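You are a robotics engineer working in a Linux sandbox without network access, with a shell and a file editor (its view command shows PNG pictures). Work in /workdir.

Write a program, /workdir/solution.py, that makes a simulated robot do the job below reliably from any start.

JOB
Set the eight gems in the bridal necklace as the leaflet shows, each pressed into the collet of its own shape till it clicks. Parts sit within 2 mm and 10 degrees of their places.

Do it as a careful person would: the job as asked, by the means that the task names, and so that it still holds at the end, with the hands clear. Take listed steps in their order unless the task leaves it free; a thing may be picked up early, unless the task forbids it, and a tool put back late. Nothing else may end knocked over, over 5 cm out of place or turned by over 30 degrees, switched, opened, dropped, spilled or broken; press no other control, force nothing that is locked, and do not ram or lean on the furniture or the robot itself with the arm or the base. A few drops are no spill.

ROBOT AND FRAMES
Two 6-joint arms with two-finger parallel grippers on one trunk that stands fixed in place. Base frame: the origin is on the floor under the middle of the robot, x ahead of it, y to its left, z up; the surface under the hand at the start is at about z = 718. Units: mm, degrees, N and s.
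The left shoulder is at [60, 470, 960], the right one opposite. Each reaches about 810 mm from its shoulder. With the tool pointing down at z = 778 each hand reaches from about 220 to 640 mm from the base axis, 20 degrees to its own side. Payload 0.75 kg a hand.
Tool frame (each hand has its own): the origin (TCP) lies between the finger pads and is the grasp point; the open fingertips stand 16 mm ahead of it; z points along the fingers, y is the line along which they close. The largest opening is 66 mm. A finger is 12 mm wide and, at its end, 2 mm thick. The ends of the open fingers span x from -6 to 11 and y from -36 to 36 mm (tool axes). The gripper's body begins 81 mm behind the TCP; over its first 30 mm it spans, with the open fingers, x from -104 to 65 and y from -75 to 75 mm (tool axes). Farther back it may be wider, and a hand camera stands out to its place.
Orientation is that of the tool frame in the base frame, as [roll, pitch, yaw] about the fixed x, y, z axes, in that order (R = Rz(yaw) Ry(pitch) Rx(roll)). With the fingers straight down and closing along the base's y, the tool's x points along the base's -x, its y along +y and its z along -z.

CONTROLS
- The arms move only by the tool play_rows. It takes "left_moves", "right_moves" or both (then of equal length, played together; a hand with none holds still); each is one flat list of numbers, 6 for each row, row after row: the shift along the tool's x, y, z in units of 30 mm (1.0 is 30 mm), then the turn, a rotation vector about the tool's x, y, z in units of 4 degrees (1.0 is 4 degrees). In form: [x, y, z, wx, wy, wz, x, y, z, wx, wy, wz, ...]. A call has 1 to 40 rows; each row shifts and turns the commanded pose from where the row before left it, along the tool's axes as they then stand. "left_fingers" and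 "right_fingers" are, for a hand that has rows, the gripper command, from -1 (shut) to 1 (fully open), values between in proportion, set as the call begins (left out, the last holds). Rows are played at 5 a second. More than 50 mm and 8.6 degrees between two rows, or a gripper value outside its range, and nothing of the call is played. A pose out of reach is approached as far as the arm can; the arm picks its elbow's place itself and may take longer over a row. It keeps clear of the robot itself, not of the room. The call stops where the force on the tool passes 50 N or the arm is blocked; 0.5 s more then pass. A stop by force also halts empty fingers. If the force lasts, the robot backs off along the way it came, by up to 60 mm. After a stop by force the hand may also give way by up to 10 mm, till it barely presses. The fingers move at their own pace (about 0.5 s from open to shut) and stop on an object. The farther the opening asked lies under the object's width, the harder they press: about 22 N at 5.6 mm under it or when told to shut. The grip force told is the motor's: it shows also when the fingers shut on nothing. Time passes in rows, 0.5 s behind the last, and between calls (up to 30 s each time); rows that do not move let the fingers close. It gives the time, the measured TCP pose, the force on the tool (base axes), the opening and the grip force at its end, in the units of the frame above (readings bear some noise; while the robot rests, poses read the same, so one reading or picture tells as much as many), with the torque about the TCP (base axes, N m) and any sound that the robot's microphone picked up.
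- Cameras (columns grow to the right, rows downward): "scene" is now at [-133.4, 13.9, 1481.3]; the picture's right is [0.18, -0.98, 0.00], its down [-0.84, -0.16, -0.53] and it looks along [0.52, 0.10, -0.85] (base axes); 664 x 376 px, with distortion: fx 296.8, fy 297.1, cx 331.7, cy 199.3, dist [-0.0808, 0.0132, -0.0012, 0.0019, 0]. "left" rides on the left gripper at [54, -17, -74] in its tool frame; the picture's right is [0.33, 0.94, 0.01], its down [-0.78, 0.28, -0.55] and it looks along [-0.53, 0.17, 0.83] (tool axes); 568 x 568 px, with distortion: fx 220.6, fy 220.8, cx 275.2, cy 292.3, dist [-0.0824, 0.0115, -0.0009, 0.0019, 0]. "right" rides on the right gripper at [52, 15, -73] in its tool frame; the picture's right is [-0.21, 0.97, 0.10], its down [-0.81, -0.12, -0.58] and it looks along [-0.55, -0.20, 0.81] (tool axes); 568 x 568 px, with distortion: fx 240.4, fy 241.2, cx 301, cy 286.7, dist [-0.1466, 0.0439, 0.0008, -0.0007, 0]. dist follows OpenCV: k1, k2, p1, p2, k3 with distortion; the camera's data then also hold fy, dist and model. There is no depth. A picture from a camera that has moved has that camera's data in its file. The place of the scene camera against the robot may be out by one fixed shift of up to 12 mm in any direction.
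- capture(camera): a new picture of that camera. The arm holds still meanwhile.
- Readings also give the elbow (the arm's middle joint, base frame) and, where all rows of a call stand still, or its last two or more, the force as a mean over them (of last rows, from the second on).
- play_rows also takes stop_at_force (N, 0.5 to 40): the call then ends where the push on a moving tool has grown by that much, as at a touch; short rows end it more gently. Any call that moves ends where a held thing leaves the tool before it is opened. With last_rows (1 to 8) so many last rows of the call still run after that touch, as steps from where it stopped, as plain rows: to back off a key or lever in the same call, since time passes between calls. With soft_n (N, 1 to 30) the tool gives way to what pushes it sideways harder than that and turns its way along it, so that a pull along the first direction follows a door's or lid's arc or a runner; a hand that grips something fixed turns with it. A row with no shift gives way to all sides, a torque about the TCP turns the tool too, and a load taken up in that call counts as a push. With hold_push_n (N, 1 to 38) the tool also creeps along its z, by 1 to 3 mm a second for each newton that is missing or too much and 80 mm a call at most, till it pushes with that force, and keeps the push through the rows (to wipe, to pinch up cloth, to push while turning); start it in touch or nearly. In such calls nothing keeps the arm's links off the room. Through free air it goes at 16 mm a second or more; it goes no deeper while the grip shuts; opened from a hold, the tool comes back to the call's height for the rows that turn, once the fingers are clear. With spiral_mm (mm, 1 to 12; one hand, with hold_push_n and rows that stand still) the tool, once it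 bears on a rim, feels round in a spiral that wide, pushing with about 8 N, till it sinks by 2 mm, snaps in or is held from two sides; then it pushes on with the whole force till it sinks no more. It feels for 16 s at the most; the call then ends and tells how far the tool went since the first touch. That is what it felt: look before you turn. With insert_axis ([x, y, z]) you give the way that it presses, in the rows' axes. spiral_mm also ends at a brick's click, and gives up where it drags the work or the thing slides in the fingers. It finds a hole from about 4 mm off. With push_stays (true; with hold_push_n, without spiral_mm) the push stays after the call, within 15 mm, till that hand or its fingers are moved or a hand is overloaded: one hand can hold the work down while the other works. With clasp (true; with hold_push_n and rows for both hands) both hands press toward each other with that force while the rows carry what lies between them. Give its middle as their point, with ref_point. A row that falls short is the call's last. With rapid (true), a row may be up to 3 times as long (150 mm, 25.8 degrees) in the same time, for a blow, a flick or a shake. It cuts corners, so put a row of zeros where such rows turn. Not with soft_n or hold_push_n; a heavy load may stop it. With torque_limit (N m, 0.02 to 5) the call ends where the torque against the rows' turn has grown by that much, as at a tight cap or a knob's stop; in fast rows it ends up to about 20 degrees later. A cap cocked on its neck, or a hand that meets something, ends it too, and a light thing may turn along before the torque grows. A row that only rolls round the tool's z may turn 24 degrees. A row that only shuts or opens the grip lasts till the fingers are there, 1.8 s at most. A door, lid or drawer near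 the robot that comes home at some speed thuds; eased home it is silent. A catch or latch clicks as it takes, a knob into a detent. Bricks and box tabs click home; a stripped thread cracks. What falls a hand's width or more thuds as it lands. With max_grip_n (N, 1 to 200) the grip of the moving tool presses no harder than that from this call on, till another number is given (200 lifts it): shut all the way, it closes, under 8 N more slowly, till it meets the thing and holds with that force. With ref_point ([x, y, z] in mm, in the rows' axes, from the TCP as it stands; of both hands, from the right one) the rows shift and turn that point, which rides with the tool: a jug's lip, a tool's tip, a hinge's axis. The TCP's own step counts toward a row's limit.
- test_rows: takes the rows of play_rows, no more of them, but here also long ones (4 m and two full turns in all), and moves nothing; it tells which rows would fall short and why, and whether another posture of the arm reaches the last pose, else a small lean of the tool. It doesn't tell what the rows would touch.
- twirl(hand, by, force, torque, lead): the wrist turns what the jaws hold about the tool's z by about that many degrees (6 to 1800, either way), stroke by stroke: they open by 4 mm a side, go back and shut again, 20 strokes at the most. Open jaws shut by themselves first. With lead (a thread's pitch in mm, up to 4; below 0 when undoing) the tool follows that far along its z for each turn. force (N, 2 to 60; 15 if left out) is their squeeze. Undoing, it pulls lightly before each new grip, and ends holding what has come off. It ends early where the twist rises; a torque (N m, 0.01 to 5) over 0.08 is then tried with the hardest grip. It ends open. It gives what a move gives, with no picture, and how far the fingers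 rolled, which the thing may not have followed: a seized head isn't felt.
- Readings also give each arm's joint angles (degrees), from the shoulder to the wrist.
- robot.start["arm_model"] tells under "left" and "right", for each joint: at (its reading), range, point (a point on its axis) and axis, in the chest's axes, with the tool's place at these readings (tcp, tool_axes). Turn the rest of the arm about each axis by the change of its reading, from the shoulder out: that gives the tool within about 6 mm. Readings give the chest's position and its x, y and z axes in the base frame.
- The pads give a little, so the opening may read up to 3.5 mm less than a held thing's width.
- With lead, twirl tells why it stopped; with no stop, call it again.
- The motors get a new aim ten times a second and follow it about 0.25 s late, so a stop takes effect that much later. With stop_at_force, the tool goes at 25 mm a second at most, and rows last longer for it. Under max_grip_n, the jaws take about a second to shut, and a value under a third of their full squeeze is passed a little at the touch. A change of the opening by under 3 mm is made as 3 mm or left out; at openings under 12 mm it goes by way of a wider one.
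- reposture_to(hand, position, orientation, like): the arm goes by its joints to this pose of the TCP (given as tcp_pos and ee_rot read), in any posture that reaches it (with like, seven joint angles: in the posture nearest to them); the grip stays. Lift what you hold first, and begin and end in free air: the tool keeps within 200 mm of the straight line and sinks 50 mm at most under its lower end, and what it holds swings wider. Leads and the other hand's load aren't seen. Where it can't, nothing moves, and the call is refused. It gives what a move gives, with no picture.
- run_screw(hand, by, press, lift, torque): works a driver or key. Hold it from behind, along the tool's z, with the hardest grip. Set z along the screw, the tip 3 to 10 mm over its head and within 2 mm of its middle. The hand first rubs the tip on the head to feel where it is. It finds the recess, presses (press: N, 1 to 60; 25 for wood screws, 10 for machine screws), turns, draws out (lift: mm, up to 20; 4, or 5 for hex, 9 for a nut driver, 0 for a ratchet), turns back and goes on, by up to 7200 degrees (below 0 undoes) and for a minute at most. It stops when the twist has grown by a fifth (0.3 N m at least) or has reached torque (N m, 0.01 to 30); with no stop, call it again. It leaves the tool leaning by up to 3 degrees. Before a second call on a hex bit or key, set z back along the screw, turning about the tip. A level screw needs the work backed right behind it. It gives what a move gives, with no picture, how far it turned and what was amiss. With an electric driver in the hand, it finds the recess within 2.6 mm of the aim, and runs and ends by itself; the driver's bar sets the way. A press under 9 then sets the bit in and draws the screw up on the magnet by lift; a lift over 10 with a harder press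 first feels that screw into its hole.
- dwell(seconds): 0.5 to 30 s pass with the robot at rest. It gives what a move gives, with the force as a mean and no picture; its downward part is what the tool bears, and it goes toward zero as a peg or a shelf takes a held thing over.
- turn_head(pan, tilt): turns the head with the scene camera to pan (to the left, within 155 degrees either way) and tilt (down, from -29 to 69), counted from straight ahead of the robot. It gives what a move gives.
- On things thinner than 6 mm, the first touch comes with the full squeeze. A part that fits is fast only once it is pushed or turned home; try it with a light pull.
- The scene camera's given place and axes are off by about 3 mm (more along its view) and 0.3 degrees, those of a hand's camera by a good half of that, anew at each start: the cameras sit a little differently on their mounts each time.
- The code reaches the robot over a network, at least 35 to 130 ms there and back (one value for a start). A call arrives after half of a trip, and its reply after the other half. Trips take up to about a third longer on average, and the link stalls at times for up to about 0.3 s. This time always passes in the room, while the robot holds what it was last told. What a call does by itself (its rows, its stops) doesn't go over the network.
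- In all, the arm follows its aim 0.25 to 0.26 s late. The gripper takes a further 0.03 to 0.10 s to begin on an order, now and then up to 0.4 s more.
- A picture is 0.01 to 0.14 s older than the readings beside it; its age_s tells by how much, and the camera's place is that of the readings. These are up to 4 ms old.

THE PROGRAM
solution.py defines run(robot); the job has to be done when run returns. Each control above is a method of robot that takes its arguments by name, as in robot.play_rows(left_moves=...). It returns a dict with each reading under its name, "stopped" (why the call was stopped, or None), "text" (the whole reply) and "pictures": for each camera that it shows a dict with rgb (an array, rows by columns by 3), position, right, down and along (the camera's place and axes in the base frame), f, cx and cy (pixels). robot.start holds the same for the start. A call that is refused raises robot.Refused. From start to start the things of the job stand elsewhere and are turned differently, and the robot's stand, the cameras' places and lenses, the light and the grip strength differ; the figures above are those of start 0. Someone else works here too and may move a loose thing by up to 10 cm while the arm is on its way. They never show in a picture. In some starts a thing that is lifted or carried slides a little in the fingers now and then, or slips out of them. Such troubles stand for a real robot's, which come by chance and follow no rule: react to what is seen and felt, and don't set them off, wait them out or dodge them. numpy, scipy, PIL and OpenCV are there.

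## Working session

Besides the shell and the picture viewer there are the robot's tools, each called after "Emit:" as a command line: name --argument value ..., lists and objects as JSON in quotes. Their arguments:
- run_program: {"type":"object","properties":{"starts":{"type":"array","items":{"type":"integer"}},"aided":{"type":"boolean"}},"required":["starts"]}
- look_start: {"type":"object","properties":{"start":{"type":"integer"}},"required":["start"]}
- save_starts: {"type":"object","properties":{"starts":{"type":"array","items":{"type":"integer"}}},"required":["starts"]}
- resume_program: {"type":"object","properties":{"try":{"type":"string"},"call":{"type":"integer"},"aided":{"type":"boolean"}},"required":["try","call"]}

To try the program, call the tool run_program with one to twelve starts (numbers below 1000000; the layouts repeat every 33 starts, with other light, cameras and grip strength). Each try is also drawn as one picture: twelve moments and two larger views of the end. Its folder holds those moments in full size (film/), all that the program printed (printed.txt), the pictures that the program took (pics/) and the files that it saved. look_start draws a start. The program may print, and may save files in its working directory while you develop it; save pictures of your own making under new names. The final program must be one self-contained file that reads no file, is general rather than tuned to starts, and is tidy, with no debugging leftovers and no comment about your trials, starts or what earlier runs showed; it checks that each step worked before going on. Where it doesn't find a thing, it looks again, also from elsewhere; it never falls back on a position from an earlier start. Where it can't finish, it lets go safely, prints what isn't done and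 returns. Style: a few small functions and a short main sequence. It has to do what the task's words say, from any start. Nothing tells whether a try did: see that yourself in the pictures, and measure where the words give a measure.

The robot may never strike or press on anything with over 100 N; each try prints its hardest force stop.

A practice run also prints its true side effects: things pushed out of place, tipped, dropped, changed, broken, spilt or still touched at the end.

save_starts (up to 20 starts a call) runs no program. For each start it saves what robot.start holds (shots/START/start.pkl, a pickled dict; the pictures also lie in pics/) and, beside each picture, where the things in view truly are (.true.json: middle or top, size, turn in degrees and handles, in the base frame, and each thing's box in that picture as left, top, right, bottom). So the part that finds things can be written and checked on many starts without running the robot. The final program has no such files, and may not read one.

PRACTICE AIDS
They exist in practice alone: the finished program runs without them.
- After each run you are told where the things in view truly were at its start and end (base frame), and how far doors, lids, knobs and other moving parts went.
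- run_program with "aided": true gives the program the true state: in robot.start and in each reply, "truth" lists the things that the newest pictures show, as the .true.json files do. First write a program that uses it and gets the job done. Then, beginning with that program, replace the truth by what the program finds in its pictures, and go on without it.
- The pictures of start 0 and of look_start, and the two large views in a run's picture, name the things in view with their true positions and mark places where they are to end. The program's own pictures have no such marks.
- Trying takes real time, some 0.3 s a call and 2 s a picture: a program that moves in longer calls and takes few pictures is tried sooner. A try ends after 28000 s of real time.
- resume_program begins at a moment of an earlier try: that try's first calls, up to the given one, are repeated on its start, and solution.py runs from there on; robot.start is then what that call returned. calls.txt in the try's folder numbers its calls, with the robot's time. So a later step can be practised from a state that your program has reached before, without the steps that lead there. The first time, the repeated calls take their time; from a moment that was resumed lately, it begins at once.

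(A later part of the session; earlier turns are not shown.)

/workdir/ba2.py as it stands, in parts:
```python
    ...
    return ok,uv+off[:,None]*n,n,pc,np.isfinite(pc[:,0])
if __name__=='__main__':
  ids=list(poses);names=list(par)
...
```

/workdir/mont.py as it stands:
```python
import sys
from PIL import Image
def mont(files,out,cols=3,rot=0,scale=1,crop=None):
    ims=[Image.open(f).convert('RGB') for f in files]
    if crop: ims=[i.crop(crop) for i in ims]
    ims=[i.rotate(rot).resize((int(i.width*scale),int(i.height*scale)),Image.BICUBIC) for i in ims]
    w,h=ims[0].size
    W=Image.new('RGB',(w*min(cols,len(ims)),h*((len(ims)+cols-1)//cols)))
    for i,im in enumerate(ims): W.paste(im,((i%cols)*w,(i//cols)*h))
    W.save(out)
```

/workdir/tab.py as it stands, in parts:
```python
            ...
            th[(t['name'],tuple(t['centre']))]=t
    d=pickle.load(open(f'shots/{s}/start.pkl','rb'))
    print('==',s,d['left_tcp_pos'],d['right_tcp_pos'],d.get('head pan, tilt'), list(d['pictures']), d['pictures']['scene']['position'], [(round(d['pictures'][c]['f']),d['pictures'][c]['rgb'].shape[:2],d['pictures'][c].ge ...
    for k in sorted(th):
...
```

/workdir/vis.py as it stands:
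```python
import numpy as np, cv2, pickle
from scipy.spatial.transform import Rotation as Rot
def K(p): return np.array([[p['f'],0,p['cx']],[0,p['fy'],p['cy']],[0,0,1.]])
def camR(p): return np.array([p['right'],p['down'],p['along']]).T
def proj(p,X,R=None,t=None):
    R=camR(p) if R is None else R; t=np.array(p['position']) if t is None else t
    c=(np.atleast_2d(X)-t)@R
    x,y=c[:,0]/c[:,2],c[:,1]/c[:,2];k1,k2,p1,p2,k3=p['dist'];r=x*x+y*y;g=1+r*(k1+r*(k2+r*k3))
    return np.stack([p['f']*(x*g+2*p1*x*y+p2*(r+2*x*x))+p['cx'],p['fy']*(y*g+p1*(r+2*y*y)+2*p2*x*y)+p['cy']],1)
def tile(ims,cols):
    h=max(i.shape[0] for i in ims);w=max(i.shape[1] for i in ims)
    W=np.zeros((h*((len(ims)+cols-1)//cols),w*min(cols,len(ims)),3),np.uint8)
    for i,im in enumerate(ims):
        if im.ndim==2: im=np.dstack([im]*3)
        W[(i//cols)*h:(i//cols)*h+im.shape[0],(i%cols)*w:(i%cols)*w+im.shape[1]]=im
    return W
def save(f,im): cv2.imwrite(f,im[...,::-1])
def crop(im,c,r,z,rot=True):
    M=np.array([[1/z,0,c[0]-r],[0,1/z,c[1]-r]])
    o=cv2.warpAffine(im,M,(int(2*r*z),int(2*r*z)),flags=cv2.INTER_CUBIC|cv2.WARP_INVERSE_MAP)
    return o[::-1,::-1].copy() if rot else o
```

View /workdir/pics/m1.png

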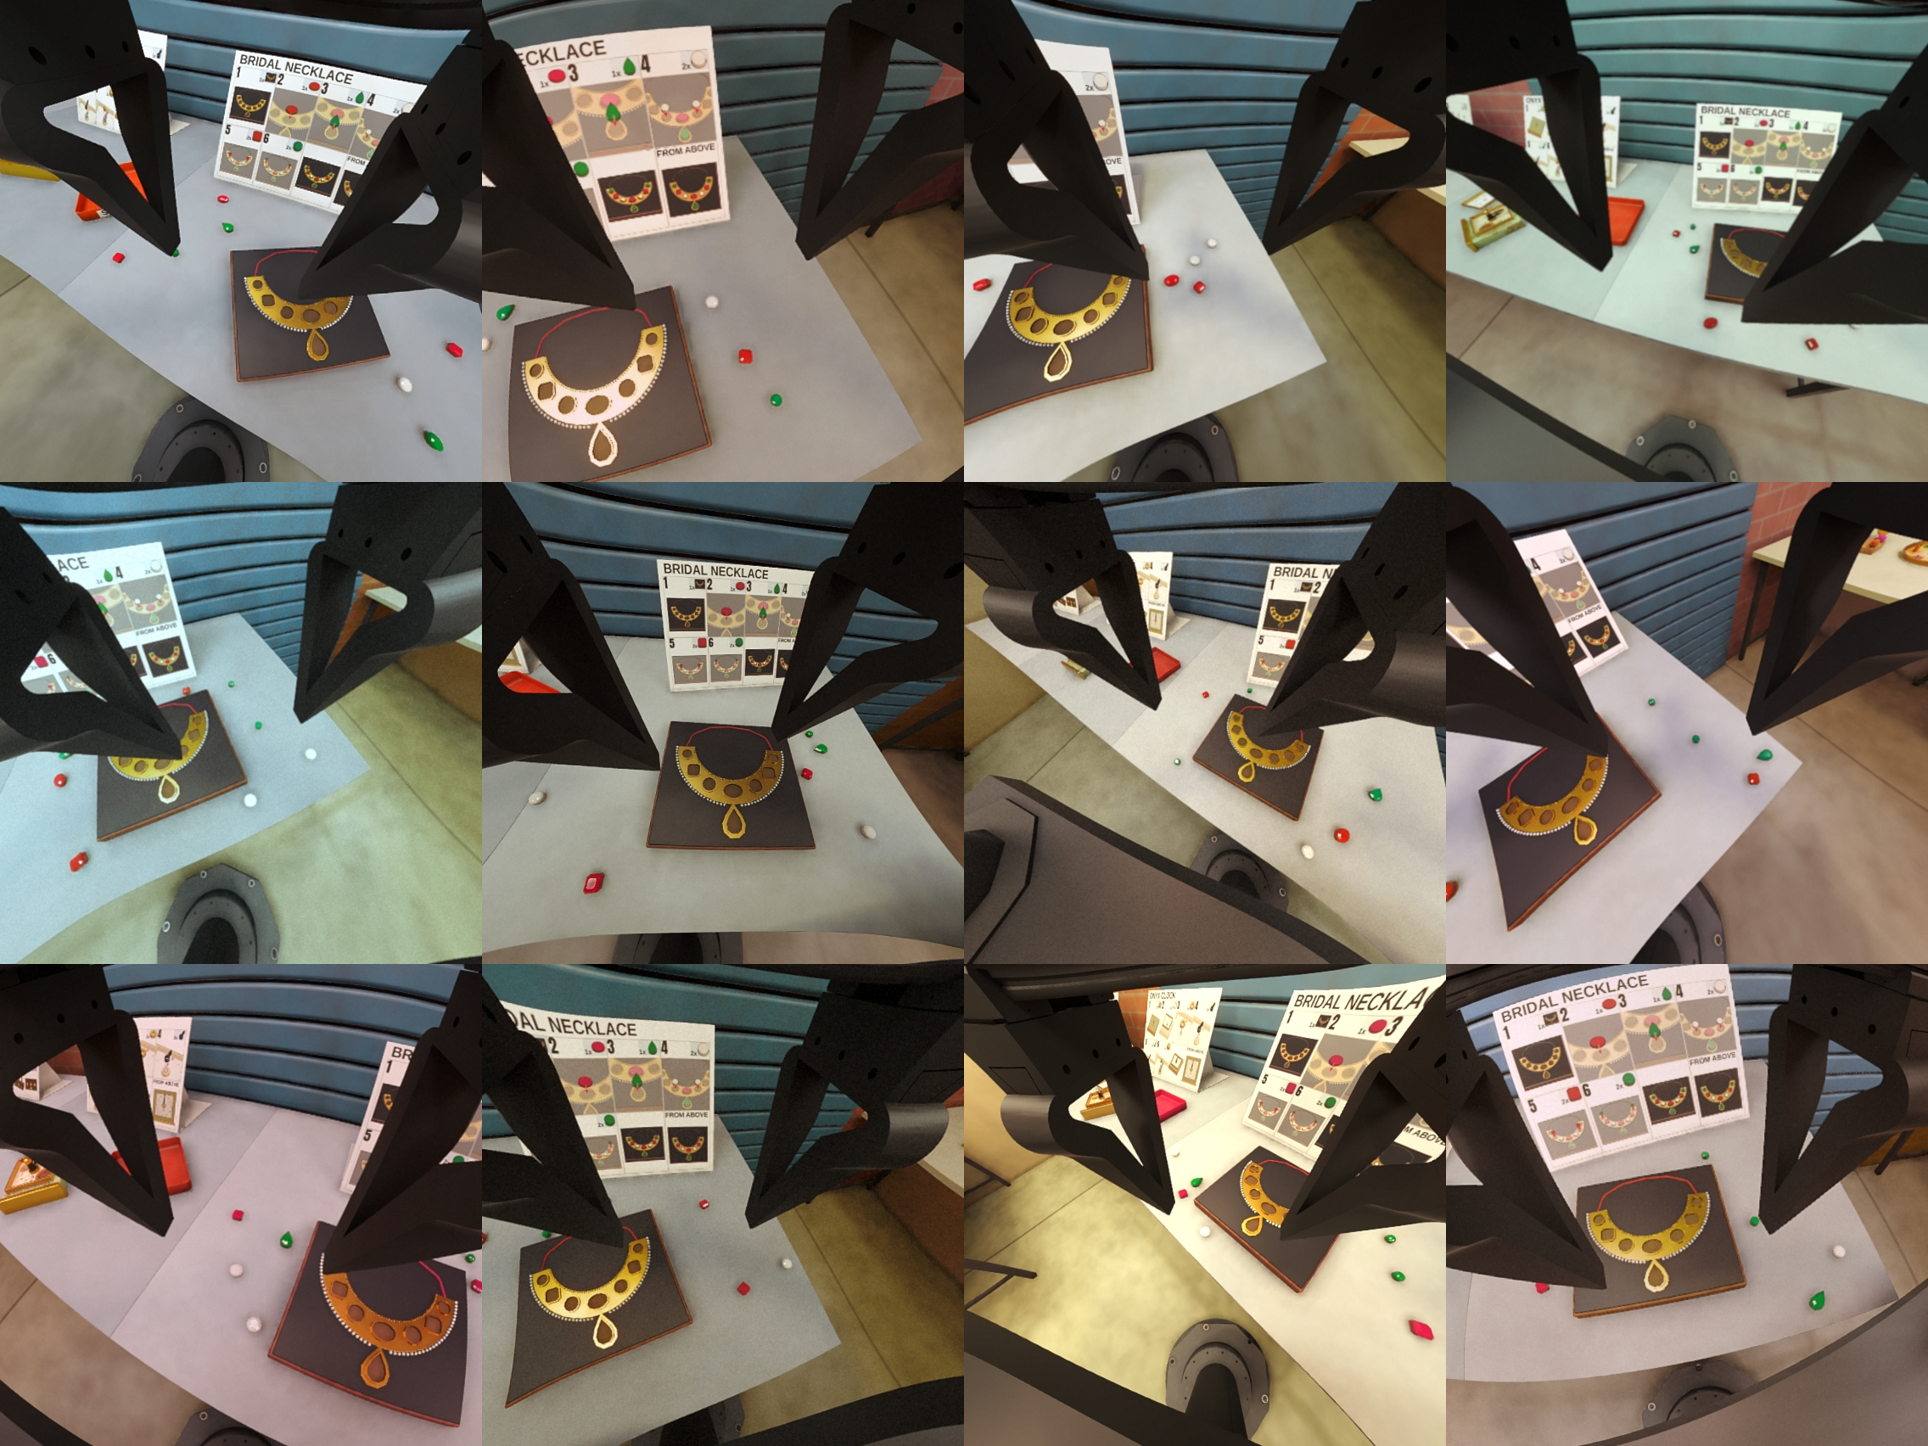

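```bash
cd /workdir; cat > carve.py <<'E'
from vis import *
C=[]
for s in range(33):
    d=pickle.load(open(f'shots/{s}/start.pkl','rb'))
    for h in('left','right'):
        p=d['pictures'][h];R=Rot.from_euler('xyz',d[h+'_ee_rot'],degrees=True).as_matrix()
        C.append((p,R.T@camR(p),R.T@(p['position']-d[h+'_tcp_pos'])))
T=np.array([c[2] for c in C]);A=np.array([c[1][:,2] for c in C])
if __name__=='__main__':
  for j in(0,1): print(T[j::2].min(0).round(),T[j::2].max(0).round(),A[j::2].min(0).round(2),A[j::2].max(0).round(2))
  print(np.sort(T[:,1]).round())
  uv=np.array([proj(p,[0,0,16],R,t)[0] for p,R,t in C]);print(uv.min(0),uv.max(0))
  ims=[]
  X,Y=np.meshgrid(np.arange(-35,35,.25),np.arange(20,90,.25))
  for sg in (1,-1):
   for z in(16,14,10,5,0,-10,-20,-30,-40,-50,-60,-70):
    P=np.c_[X.ravel(),sg*Y.ravel(),0*X.ravel()+z];acc=0;n=0
    for p,R,t in C:
        uv=proj(p,P,R,t).reshape(*X.shape,2).astype(np.float32)
        c=(P-t)@R;ok=((c[:,2]>0)&(np.hypot(c[:,0],c[:,1])<1.9*c[:,2])).reshape(X.shape)&(uv.min(2)>0)&(uv.max(2)<567)
        g=cv2.remap(p['rgb'].max(2),uv[...,0],uv[...,1],cv2.INTER_LINEAR);acc=acc+(g>75)*ok;n=n+ok
    im=np.dstack([(np.sqrt(acc/np.maximum(n,1))*255).astype(np.uint8)]*3)
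    for x in range(-30,31,10):
        for y in range(23,90,10): cv2.circle(im,((x+35)*4,(y-20)*4),1,(255,0,0) if x else (0,255,0),-1)
    cv2.putText(im,str(z),(5,270),0,.6,(255,255,0));ims.append(im)
  save('pics/m1.png',tile(ims[:18],6))
E
python3 carve.py
```

```text
[ 43. -21. -74.] [ 54.  -8. -68.] [-0.64  0.08  0.76] [-0.49  0.22  0.85]
[ 43.   6. -75.] [ 55.  18. -70.] [-0.64 -0.23  0.75] [-0.52 -0.08  0.85]
[-21. -20. -19. -18. -18. -17. -17. -17. -17. -17. -17. -16. -15. -15.
 -14. -14. -14. -13. -13. -12. -12. -12. -11. -11. -11. -11. -10.  -9.
  -8.  -8.  -8.  -8.  -8.   6.   8.   8.   9.   9.   9.   9.   9.   9.
  11.  11.  11.  12.  13.  13.  14.  14.  14.  14.  14.  14.  14.  14.
  15.  15.  15.  16.  17.  17.  17.  18.  18.  18.]
[245.61577746 219.56245523] [325.05654403 299.28122556]
```

View /workdir/pics/m1.png

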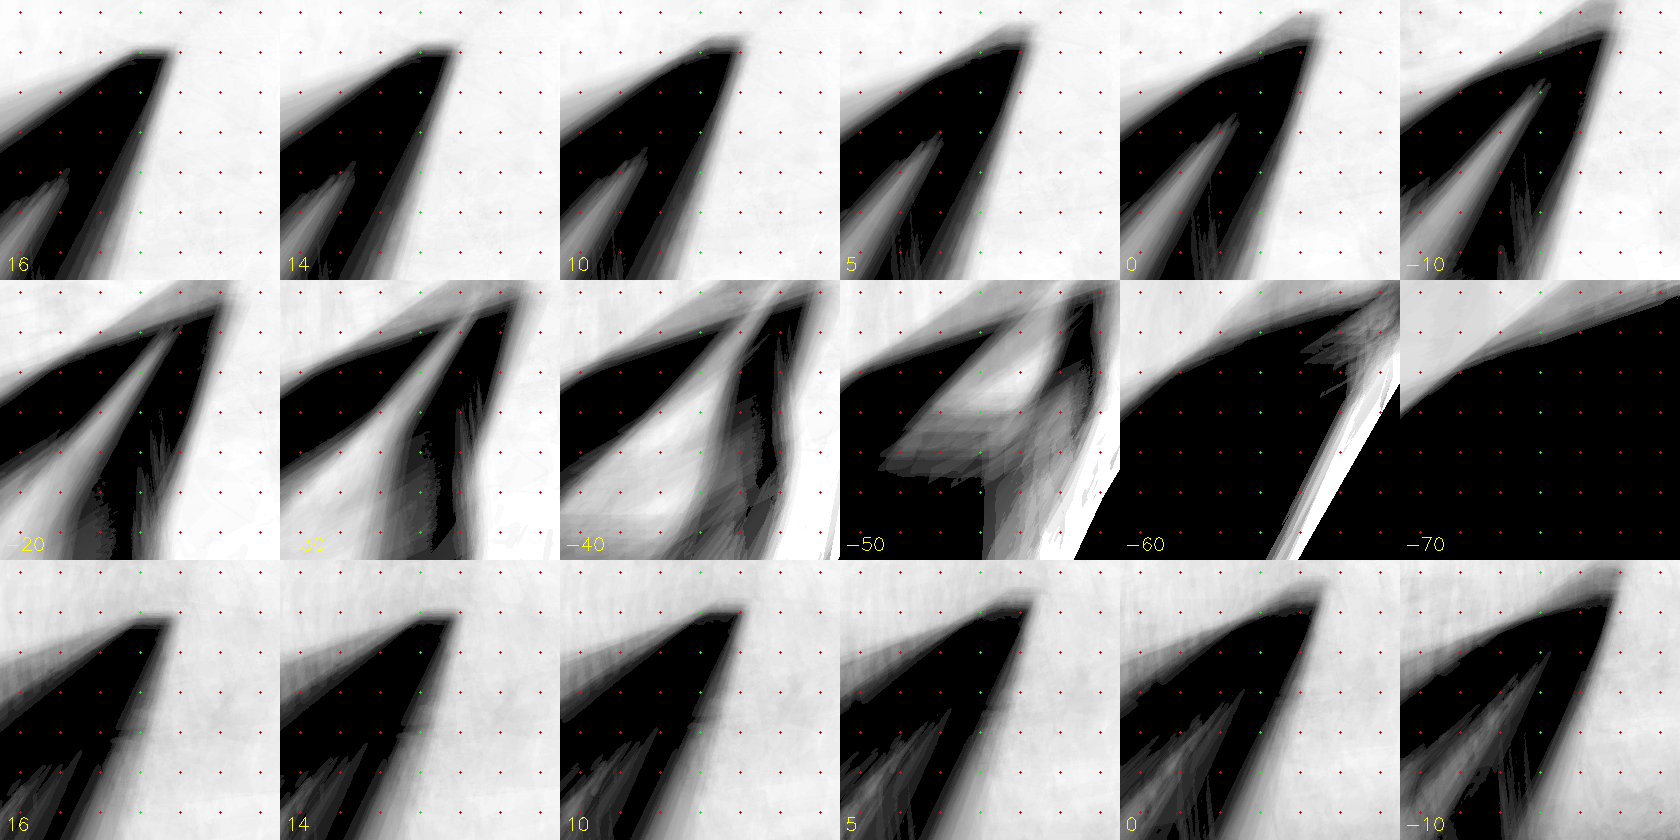

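```bash
cd /workdir; cat > kin.py <<'E'
import numpy as np, os, pickle
from scipy.spatial.transform import Rotation as Rot
def rot(v): return Rot.from_rotvec(v,degrees=True).as_matrix()
def rotvec(R): return Rot.from_matrix(R).as_rotvec(degrees=True)
def frame(R=np.eye(3),p=(0,0,0)):
    T=np.eye(4);T[:3,:3]=R;T[:3,3]=p;return T
inv=np.linalg.inv
J6=[0,1,3,4,5,6]
class Kin:
    def __init__(s,start,h):
        m=start['arm_model'][h];s.q0=np.array(m['at'])[J6];s.pt=np.array(m['point'])[J6]+start['chest position'];s.ax=np.array(m['axis'])[J6];s.ax/=np.linalg.norm(s.ax,axis=1)[:,None]
        s.T0=frame(Rot.from_matrix(np.array(m['tool_axes']).T).as_matrix(),np.array(m['tcp'])+start['chest position'])
    def fk(s,q,jac=False):
        T=np.eye(4);A=[];P=[]
        for R,a,p in zip(rot(s.ax*(q-s.q0)[:,None]),s.ax,s.pt):
            A.append(T[:3,:3]@a);P.append(T[:3,:3]@p+T[:3,3]);T=T@frame(R,p-R@p)
        T=T@s.T0
        if jac: A=np.array(A);return T,np.r_[np.radians(np.cross(A,T[:3,3]-P)).T,A.T]
        return T
    def ik(s,T,q):
        q=np.array(q,float)
        for i in range(40):
            F,J=s.fk(q,True);e=np.r_[T[:3,3]-F[:3,3],rotvec(T[:3,:3]@F[:3,:3].T)]
            d=np.linalg.solve(J,e);q+=d*min(1,15/abs(d).max())
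            if abs(e).max()<1e-4: break
        return q
def pose(r,h): return frame(Rot.from_euler('xyz',r[h+'_ee_rot'],degrees=True).as_matrix(),r[h+'_tcp_pos'])
def down(yaw=0,pitch=0):
    return (Rot.from_euler('z',yaw,degrees=True)*Rot.from_euler('y',-pitch,degrees=True)*Rot.from_euler('xyz',[180,0,180],degrees=True)).as_matrix()
LOG=[]
class Arm:
    def __init__(s,robot,h):
        s.robot=robot;s.h=h;s.T=pose(robot.start,h);s.r=robot.start;s.k=Kin(robot.start,h);s.q=s.k.q0.copy()
    def play(s,Ts,tag='',**kw):
        rows=[]
        for T in Ts:
            D=inv(s.T)@T;rows+=list(D[:3,3]/30)+list(rotvec(D[:3,:3])/4);s.T=T;s.q=s.k.ik(T,s.q)
        s.r=r=s.robot.play_rows(**{s.h+'_moves':[float(v) for v in rows]},**kw)
        s.qm=s.k.ik(pose(r,s.h),np.array(r[s.h+'_joint angles'])[J6])
        LOG.append(dict(h=s.h,tag=tag,qc=s.q.copy(),qm=s.qm,T=s.T,r={k:v for k,v in r.items() if k!='pictures'}))
        if r['stopped']: print(r['text'])
        return r
    def go(s,p,R,step=35,hold=0,**kw):
        p=np.array(p,float);p0=s.T[:3,3];R0=s.T[:3,:3];rv=rotvec(R0.T@R)
        n=int(max(1,np.ceil(np.linalg.norm(p-p0)/step),np.ceil(np.linalg.norm(rv)/7)))
        return s.play([frame(R0@rot(rv*f),p0+(p-p0)*f) for f in list(np.arange(1,n+1)/n)+[1]*hold],**kw)
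    def goq(s,qs,**kw): return s.play([s.k.fk(q) for q in qs],**kw)
    def cap(s):
        r=s.robot.capture(camera=s.h);[l for l in LOG if l['h']==s.h][-1]['pic']=r['pictures'][s.h];return r
E
cp kin.py solution.py; cat >> solution.py <<'E'
def run(robot):
    L,R=Arm(robot,'left'),Arm(robot,'right')
    L.go(L.T[:3,3],L.T[:3,:3],hold=3,tag='still');R.go(R.T[:3,3],R.T[:3,:3],hold=3,tag='still')
    L.go([330,330,1000],down())
    rng=np.random.default_rng(0)
    R.go([410,-20,800],down(30,10))
    q0=R.q.copy()
    for i,a in enumerate(list(np.arange(0,2.01,.25))+list(np.arange(1.75,-2.01,-.25))+list(np.arange(-1.75,2.01,.25))):
        R.goq([q0+a*np.array([1,1,-1,1,1,2])],tag='ramp');R.cap()
    for i in range(10):
        q=q0+rng.uniform(-1,1,6)*[3,.7,.7,3,3,6]
        R.goq([q],tag='step')
        R.goq([q]*6,tag='wait')
        R.goq([q+(-1)**k*a*np.array([1,1,-1,1,1,1]) for k,a in enumerate(np.linspace(1.5,0,16)) for _ in(0,1)],tag='dither');R.cap()
    for i in range(40):
        R.go(rng.uniform([300,-350,800],[480,-100,900]),down(rng.uniform(-60,120),rng.uniform(-5,15)),tag='rand')
    R.go([400,-80,930],down(90,0),right_fingers=-.2)
    for p,Q in (([400,60,930],down(-90,55)),([400,30,900],down(-90,55))):
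        L.go(p,Q);L.cap()
    R.go([400,-80,930],down(0,0));L.go(p,Q);L.cap()
    L.go([400,60,930],Q);L.cap()
    pickle.dump((LOG,robot.start),open('log.pkl','wb'))
E
```

```text
(no output)
```

Emit:
run_program --starts '[0]' --aided true

```text
start 0: the program crashed; ended at 54 s after 91 calls; force stops 0; side effects: none; picture: runs/006_start0/film.png
truly, at the start (base frame, mm): oval gem middle [507.0, 188.0, 724.0], turned 64.0 degrees; drop gem middle [440.0, -264.0, 724.0], turned 7.0 degrees; round gem middle [440.0, 281.0, 724.0], turned -122.0 degrees; round gem middle [580.0, 188.0, 724.0], turned 172.0 degrees; square gem middle [513.0, -144.0, 724.0], turned -154.0 degrees; square gem middle [590.0, 116.0, 724.0], turned 71.0 degrees; small round gem middle [381.0, -196.0, 724.0], turned -145.0 degrees; small round gem middle [264.0, -181.0, 724.0], turned -171.0 degrees; necklace setting block middle [427.0, 39.0, 733.0], turned -93.0 degrees
truly, at the end (base frame, mm): oval gem middle [507.0, 188.0, 724.0], turned 64.0 degrees; drop gem middle [440.0, -264.0, 724.0], turned 7.0 degrees; round gem middle [440.0, 281.0, 724.0], turned -122.0 degrees; round gem middle [580.0, 188.0, 724.0], turned 172.0 degrees; square gem middle [513.0, -144.0, 724.0], turned -154.0 degrees; square gem middle [590.0, 116.0, 724.0], turned 71.0 degrees; small round gem middle [381.0, -196.0, 724.0], turned -145.0 degrees; small round gem middle [264.0, -181.0, 724.0], turned -171.0 degrees; necklace setting block middle [427.0, 39.0, 733.0], turned -93.0 degrees; scrap tray middle [494.0, 484.0, 733.0], turned -43.0 degrees; leaflet middle [773.0, -60.0, 860.0], turned -101.0 degrees
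solution.py:24: RuntimeWarning: divide by zero encountered in scalar divide
  d=np.linalg.solve(J,e);q+=d*min(1,15/abs(d).max())
Traceback (most recent call last):
  File "solution.py", line 61, in run
    R.goq([q],tag='step')
    ~~~~~^^^^^^^^^^^^^^^^
  File "solution.py", line 47, in goq
    def goq(s,qs,**kw): return s.play([s.k.fk(q) for q in qs],**kw)
                               ~~~~~~^^^^^^^^^^^^^^^^^^^^^^^^^^^^^^
  File "solution.py", line 38, in play
    s.r=r=s.robot.play_rows(**{s.h+'_moves':[float(v) for v in rows]},**kw)
          ~~~~~~~~~~~~~~~~~^^^^^^^^^^^^^^^^^^^^^^^^^^^^^^^^^^^^^^^^^^^^^^^^
Refused: row 1 steps farther than a row can; nothing moved
```

```bash
cd /workdir; sed -i 's/\*\[3,.7,.7,3,3,6\]/*[1.5,.7,.7,1.5,1.5,2]/; s/15\/abs(d).max()/15\/(abs(d).max()+1e-9)/' solution.py kin.py
```

```text
(no output)
```

Emit:
run_program --starts '[0]' --aided true

```text
start 0: the program ran to its end; ended at 268 s after 176 calls; force stops 0; side effects: none; picture: runs/007_start0/film.png
truly, at the start (base frame, mm): oval gem middle [507.0, 188.0, 724.0], turned 64.0 degrees; drop gem middle [440.0, -264.0, 724.0], turned 7.0 degrees; round gem middle [440.0, 281.0, 724.0], turned -122.0 degrees; round gem middle [580.0, 188.0, 724.0], turned 172.0 degrees; square gem middle [513.0, -144.0, 724.0], turned -154.0 degrees; square gem middle [590.0, 116.0, 724.0], turned 71.0 degrees; small round gem middle [381.0, -196.0, 724.0], turned -145.0 degrees; small round gem middle [264.0, -181.0, 724.0], turned -171.0 degrees; necklace setting block middle [427.0, 39.0, 733.0], turned -93.0 degrees
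truly, at the end (base frame, mm): oval gem middle [507.0, 188.0, 724.0], turned 64.0 degrees; drop gem middle [440.0, -264.0, 724.0], turned 7.0 degrees; round gem middle [440.0, 281.0, 724.0], turned -122.0 degrees; round gem middle [580.0, 188.0, 724.0], turned 172.0 degrees; square gem middle [513.0, -144.0, 724.0], turned -154.0 degrees; square gem middle [590.0, 116.0, 724.0], turned 71.0 degrees; small round gem middle [381.0, -196.0, 724.0], turned -145.0 degrees; small round gem middle [264.0, -181.0, 724.0], turned -171.0 degrees; necklace setting block middle [427.0, 39.0, 733.0], turned -93.0 degrees; leaflet middle [773.0, -60.0, 860.0], turned -101.0 degrees
```

```bash
cd /workdir; cat > an1.py <<'E'
from kin import *
np.set_printoptions(suppress=True,linewidth=200,precision=2)
LOG,st=pickle.load(open('runs/007_start0/log.pkl','rb'))
k=Kin(st,'right')
n=0
for i,l in enumerate(LOG):
    if l['h']!='right': continue
    T,J=k.fk(l['qm'],True);r=l['r'];tau=np.degrees(J[:3].T@r['right_force'])/1000+J[3:].T@r['right_wrist_torque']
    l['tau']=tau
    if l['tag']=='ramp' and i%2 or l['tag']=='rand' and i%4 or l['tag']=='wait' and i>55: continue
    print(l['tag'],l['qc'].round(1),l['qm']-l['qc'],tau)
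Ls=[l for l in LOG if 'tau' in l]
E=np.array([l['qm']-l['qc'] for l in Ls]);Tq=np.array([l['tau'] for l in Ls])
for j in range(6):
    c=np.polyfit(E[:,j],Tq[:,j],1);print(j,c,np.std(Tq[:,j]-np.polyval(c,E[:,j])).round(2))
E
python3 an1.py; python3 -c "
from mont import *
import glob
f=sorted(glob.glob('runs/007_start0/pics/*.png'))[-4:]
mont(f,'pics/m1.png',2,180,1.5,crop=(84,150,484,480))"
```

```text
still [51.2 12.3 84.6 -0.  84.  50.8] [ 0.01  0.   -0.   -0.14  0.01  0.03] [-0.22  0.15  0.12  0.02  0.06  0.01]
 [53.5 48.1 65.4 -4.7 57.5 25.7] [-0.11  0.19 -0.47  0.22  0.75  0.15] [-0.05  0.85  3.6   0.2   2.75  0.06]
ramp [53.5 48.1 65.4 -4.7 57.5 25.7] [-0.09  0.18 -0.46  0.13  0.56  0.12] [-0.57  0.06  2.37  0.01  2.05  0.04]
ramp [54.  48.6 64.9 -4.2 58.  26.7] [-0.2  -0.2   0.09 -0.25 -0.05 -0.15] [-0.64  0.01  1.97 -0.26  1.62 -0.04]
ramp [54.5 49.1 64.4 -3.7 58.5 27.7] [-0.2  -0.34  0.29 -0.04 -0.03 -0.13] [-0.25  0.88  3.61 -0.12  2.5  -0.09]
ramp [55.  49.6 63.9 -3.2 59.  28.7] [-0.12 -0.46  0.6  -0.3  -0.4  -0.18] [-0.28  0.59  3.39 -0.14  2.54 -0.03]
ramp [55.5 50.1 63.4 -2.7 59.5 29.7] [-0.07 -0.23  0.16 -0.41  0.02 -0.24] [-0.61  1.45  4.11 -0.22  2.77 -0.04]
ramp [55.  49.6 63.9 -3.2 59.  28.7] [ 0.08  0.37 -0.47  0.19  0.17  0.26] [-0.25 -1.21 -1.79  0.03 -0.93  0.09]
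ramp [54.5 49.1 64.4 -3.7 58.5 27.7] [ 0.17  0.89 -0.78  0.19  0.38  0.32] [ 0.12 -1.01 -2.52  0.11 -1.59  0.06]
ramp [54.  48.6 64.9 -4.2 58.  26.7] [ 0.24  1.41 -0.82  0.09  0.33  0.35] [-0.11 -0.86 -3.91  0.   -2.78  0.03]
ramp [53.5 48.1 65.4 -4.7 57.5 25.7] [ 0.12  1.75 -0.75  0.17  0.58  0.09] [ 0.43 -0.08 -3.63  0.16 -2.9   0.08]
ramp [53.  47.6 65.9 -5.2 57.  24.7] [ 0.18  1.64 -0.63 -0.13  0.38  0.31] [ 0.51 -0.17 -4.2   0.2  -3.26  0.1 ]
ramp [52.5 47.1 66.4 -5.7 56.5 23.7] [ 0.16  1.69 -0.99  0.07  0.73  0.05] [ 0.24 -0.23 -4.18  0.06 -3.21  0.08]
ramp [52.  46.6 66.9 -6.2 56.  22.7] [ 0.13  1.54 -0.63  0.24  0.45  0.25] [ 0.12  0.67 -3.14  0.08 -2.78  0.08]
ramp [51.5 46.1 67.4 -6.7 55.5 21.7] [ 0.04  1.62 -0.62  0.36  0.4  -0.07] [ 0.59  0.51 -3.58  0.06 -2.97  0.01]
ramp [52.  46.6 66.9 -6.2 56.  22.7] [-0.01  1.03 -0.08 -0.23  0.23 -0.11] [-0.14  1.61  0.76 -0.03 -0.06 -0.02]
ramp [52.5 47.1 66.4 -5.7 56.5 23.7] [-0.21  0.55  0.1  -0.04  0.16 -0.24] [-0.41  1.89  2.75 -0.11  1.38 -0.03]
ramp [53.  47.6 65.9 -5.2 57.  24.7] [-0.12  0.08  0.1  -0.14  0.11 -0.32] [-0.19  1.42  2.68 -0.03  1.64 -0.03]
ramp [53.5 48.1 65.4 -4.7 57.5 25.7] [-0.12 -0.27  0.13 -0.32  0.16 -0.05] [-0.64  1.19  3.6  -0.18  2.36 -0.06]
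ramp [54.  48.6 64.9 -4.2 58.  26.7] [-0.03 -0.19  0.12 -0.41 -0.02  0.2 ] [ 0.22  1.43  4.03  0.06  2.66 -0.04]
ramp [54.5 49.1 64.4 -3.7 58.5 27.7] [-0.07 -0.32  0.18 -0.27  0.05 -0.19] [ 0.18  0.34  2.4  -0.01  1.86 -0.05]
ramp [55.  49.6 63.9 -3.2 59.  28.7] [-0.08 -0.17  0.18 -0.45  0.15  0.03] [-0.99  0.83  3.64 -0.34  2.59 -0.06]
ramp [55.5 50.1 63.4 -2.7 59.5 29.7] [-0.13 -0.15  0.07 -0.36  0.    0.07] [-0.03  1.5   4.05 -0.07  2.68 -0.08]
step [53.9 47.8 64.7 -6.1 58.4 27.3] [-0.21  1.47 -0.53  0.38  0.34 -0.11] [-0.12 -0.59 -4.39 -0.02 -3.28  0.1 ]
wait [53.9 47.8 64.7 -6.1 58.4 27.3] [-0.2   1.41 -0.51  0.14  0.37 -0.07] [-0.05 -0.16 -4.07 -0.03 -3.17  0.1 ]
dither [53.9 47.8 64.7 -6.1 58.4 27.3] [-0.06  0.91 -0.36 -0.04  0.35 -0.05] [ 0.12  0.95  0.52  0.03  0.03 -0.03]
step [53.8 48.4 65.4 -3.4 58.4 23.7] [ 0.03  0.24 -0.94 -0.25  0.51 -0.02] [ 0.48 -1.72 -2.03 -0.02 -0.98 -0.03]
wait [53.8 48.4 65.4 -3.4 58.4 23.7] [ 0.02  0.28 -0.88 -0.15  0.58 -0.07] [ 0.07 -1.75 -1.98 -0.11 -0.84 -0.03]
dither [53.8 48.4 65.4 -3.4 58.4 23.7] [ 0.07  0.49 -0.44 -0.13  0.57  0.1 ] [-0.08  1.54  3.27 -0.04  1.99 -0.03]
step [54.6 47.4 65.7 -5.7 58.6 25.8] [-0.05  1.48 -0.75  0.25  0.56 -0.25] [-0.29  0.74 -1.71 -0.03 -1.65  0.04]
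wait [54.6 47.4 65.7 -5.7 58.6 25.8] [-0.02  1.45 -0.66  0.09  0.47 -0.13] [-0.19  0.92 -1.67  0.03 -1.65  0.03]
dither [54.6 47.4 65.7 -5.7 58.6 25.8] [-0.08  0.76 -0.55 -0.06  0.44 -0.14] [-0.18  0.12 -0.75 -0.15 -0.56 -0.06]
step [52.9 48.  64.7 -5.8 58.  26.3] [-0.05  0.25  0.36  0.08  0.3  -0.1 ] [-0.51  1.18  2.43  0.02  1.63  0.04]
wait [52.9 48.  64.7 -5.8 58.  26.3] [-0.07  0.25  0.37  0.08  0.3  -0.11] [-0.01  1.78  2.73  0.13  1.63  0.01]
dither [52.9 48.  64.7 -5.8 58.  26.3] [ 0.04  0.81 -0.46 -0.11  0.21 -0.02] [-0.16 -0.64 -2.71 -0.21 -1.93 -0.03]
step [53.9 47.9 66.1 -3.3 58.1 26.3] [ 0.03  0.85 -0.73 -0.33  0.31  0.11] [ 0.   -0.31 -2.53 -0.19 -2.02 -0.06]
dither [53.9 47.9 66.1 -3.3 58.1 26.3] [ 0.06  0.82 -0.38 -0.14  0.35  0.07] [ 0.26  0.23 -2.15 -0.06 -1.74 -0.03]
step [54.1 47.9 64.9 -4.  57.6 24.9] [-0.12  0.87 -0.06  0.01  0.5   0.36] [-0.19  1.35  1.31  0.02  0.66  0.02]
dither [54.1 47.9 64.9 -4.  57.6 24.9] [ 0.05  0.67 -0.45 -0.22  0.53  0.21] [-0.25  0.41  0.12 -0.01  0.01 -0.01]
step [53.5 48.6 66.  -5.1 57.7 25. ] [ 0.02 -0.03 -0.46  0.3   0.04  0.02] [-0.   -1.88 -1.85  0.09 -0.66  0.08]
dither [53.5 48.6 66.  -5.1 57.7 25. ] [-0.02  0.93 -0.36 -0.2   0.26  0.2 ] [ 0.14 -0.24 -2.13 -0.1  -1.51 -0.02]
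step [53.8 47.9 65.2 -3.5 56.7 26.2] [-0.03  1.59  0.23 -0.43  0.16 -0.06] [ 0.45  2.51 -0.06  0.06 -0.88 -0.03]
dither [53.8 47.9 65.2 -3.5 56.7 26.2] [ 0.07  0.85 -0.46 -0.23  0.3  -0.07] [ 0.39 -0.16 -1.8   0.01 -1.3  -0.05]
step [52.3 48.6 65.8 -5.5 58.6 23.9] [-0.01  0.12 -0.46 -0.09 -0.36  0.43] [-0.28 -1.75 -1.94 -0.02 -1.02  0.05]
dither [52.3 48.6 65.8 -5.5 58.6 23.9] [ 0.08  0.64 -0.38 -0.13  0.35  0.06] [0.09 0.75 0.62 0.12 0.28 0.02]
step [53.  47.6 65.3 -3.8 56.7 23.9] [-0.21  1.55 -0.05 -0.12  0.77 -0.04] [-0.87  2.54  0.86 -0.34 -0.16 -0.05]
dither [53.  47.6 65.3 -3.8 56.7 23.9] [ 0.06  0.68 -0.03 -0.14  0.1   0.07] [ 0.04  0.15 -1.21 -0.07 -0.92 -0.03]
rand [ 24.7  16.4 100.8   1.   65.5  18.5] [-0.15  0.48  0.93  0.5  -0.59 -0.86] [ 0.05  1.45  1.6  -0.13  0.26 -0.05]
rand [ 42.6  27.5  83.7 -10.2  67.8  85.7] [-0.25 -0.44  0.33  0.45 -0.18 -0.34] [-0.4   1.    3.48  0.25  2.01  0.02]
rand [ 39.1  16.6 101.3 -10.8  62.8  96.7] [-0.15 -0.25  0.08  0.39  0.1  -0.36] [-0.01  0.52  2.97  0.34  1.58  0.02]
rand [50.7 29.  95.7 -0.9 55.2 88.7] [-0.08 -0.05 -0.18  0.07  0.84  0.1 ] [-0.05  0.04  2.63  0.12  1.92  0.02]
rand [ 18.3  13.9 108.1  -1.   46.5   4.1] [ 0.02  1.01 -0.37  0.09  0.25  0.42] [ 0.56  0.61 -2.96  0.05 -1.92 -0.09]
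rand [ 29.6   6.5 117.1   5.9  54.7 -72.4] [-0.22  0.8  -0.55  0.59 -0.05 -0.65] [ 0.    0.38 -2.58  0.2  -2.    0.02]
rand [ 38.9   3.1 120.7   0.3  49.7  -2.4] [-0.34  0.8  -0.64  0.44  0.03 -0.67] [-0.34  0.26 -2.31 -0.04 -1.71  0.05]
rand [47.1 34.8 89.3 -4.  46.6 19.6] [-0.24 -0.31 -0.09  0.42  0.6  -0.35] [-0.11  0.94  3.53 -0.09  1.98 -0.06]
rand [ 34.3  27.  100.9   0.8  50.9 -27.5] [-0.16 -0.11 -0.32  0.18  0.8   0.01] [ 0.    0.5   2.94 -0.12  1.62 -0.04]
rand [ 44.3  23.9  90.4 -12.7  66.8  97.6] [-0.07 -0.09  0.04  0.25  0.26 -0.43] [ 0.05  0.81  3.39  0.35  1.92 -0.02]
 [ 48.9  34.9  63.2  -0.   81.9 -41.1] [-0.22  0.09 -0.1   0.31  0.41 -0.07] [-0.3   1.1   3.65 -0.01  2.63  0.04]
 [48.9 34.9 63.2  0.  81.9 48.9] [-0.19  0.62 -1.25  0.02  0.92 -0.39] [-0.06 -0.16  1.06 -0.13  0.9  -0.01]
0 [ 0.87 -0.04] 0.32
1 [0.07 0.42] 0.95
2 [4.53 1.45] 1.92
3 [ 0.21 -0.01] 0.13
4 [-0.96  0.31] 1.89
5 [0.04 0.  ] 0.05
```

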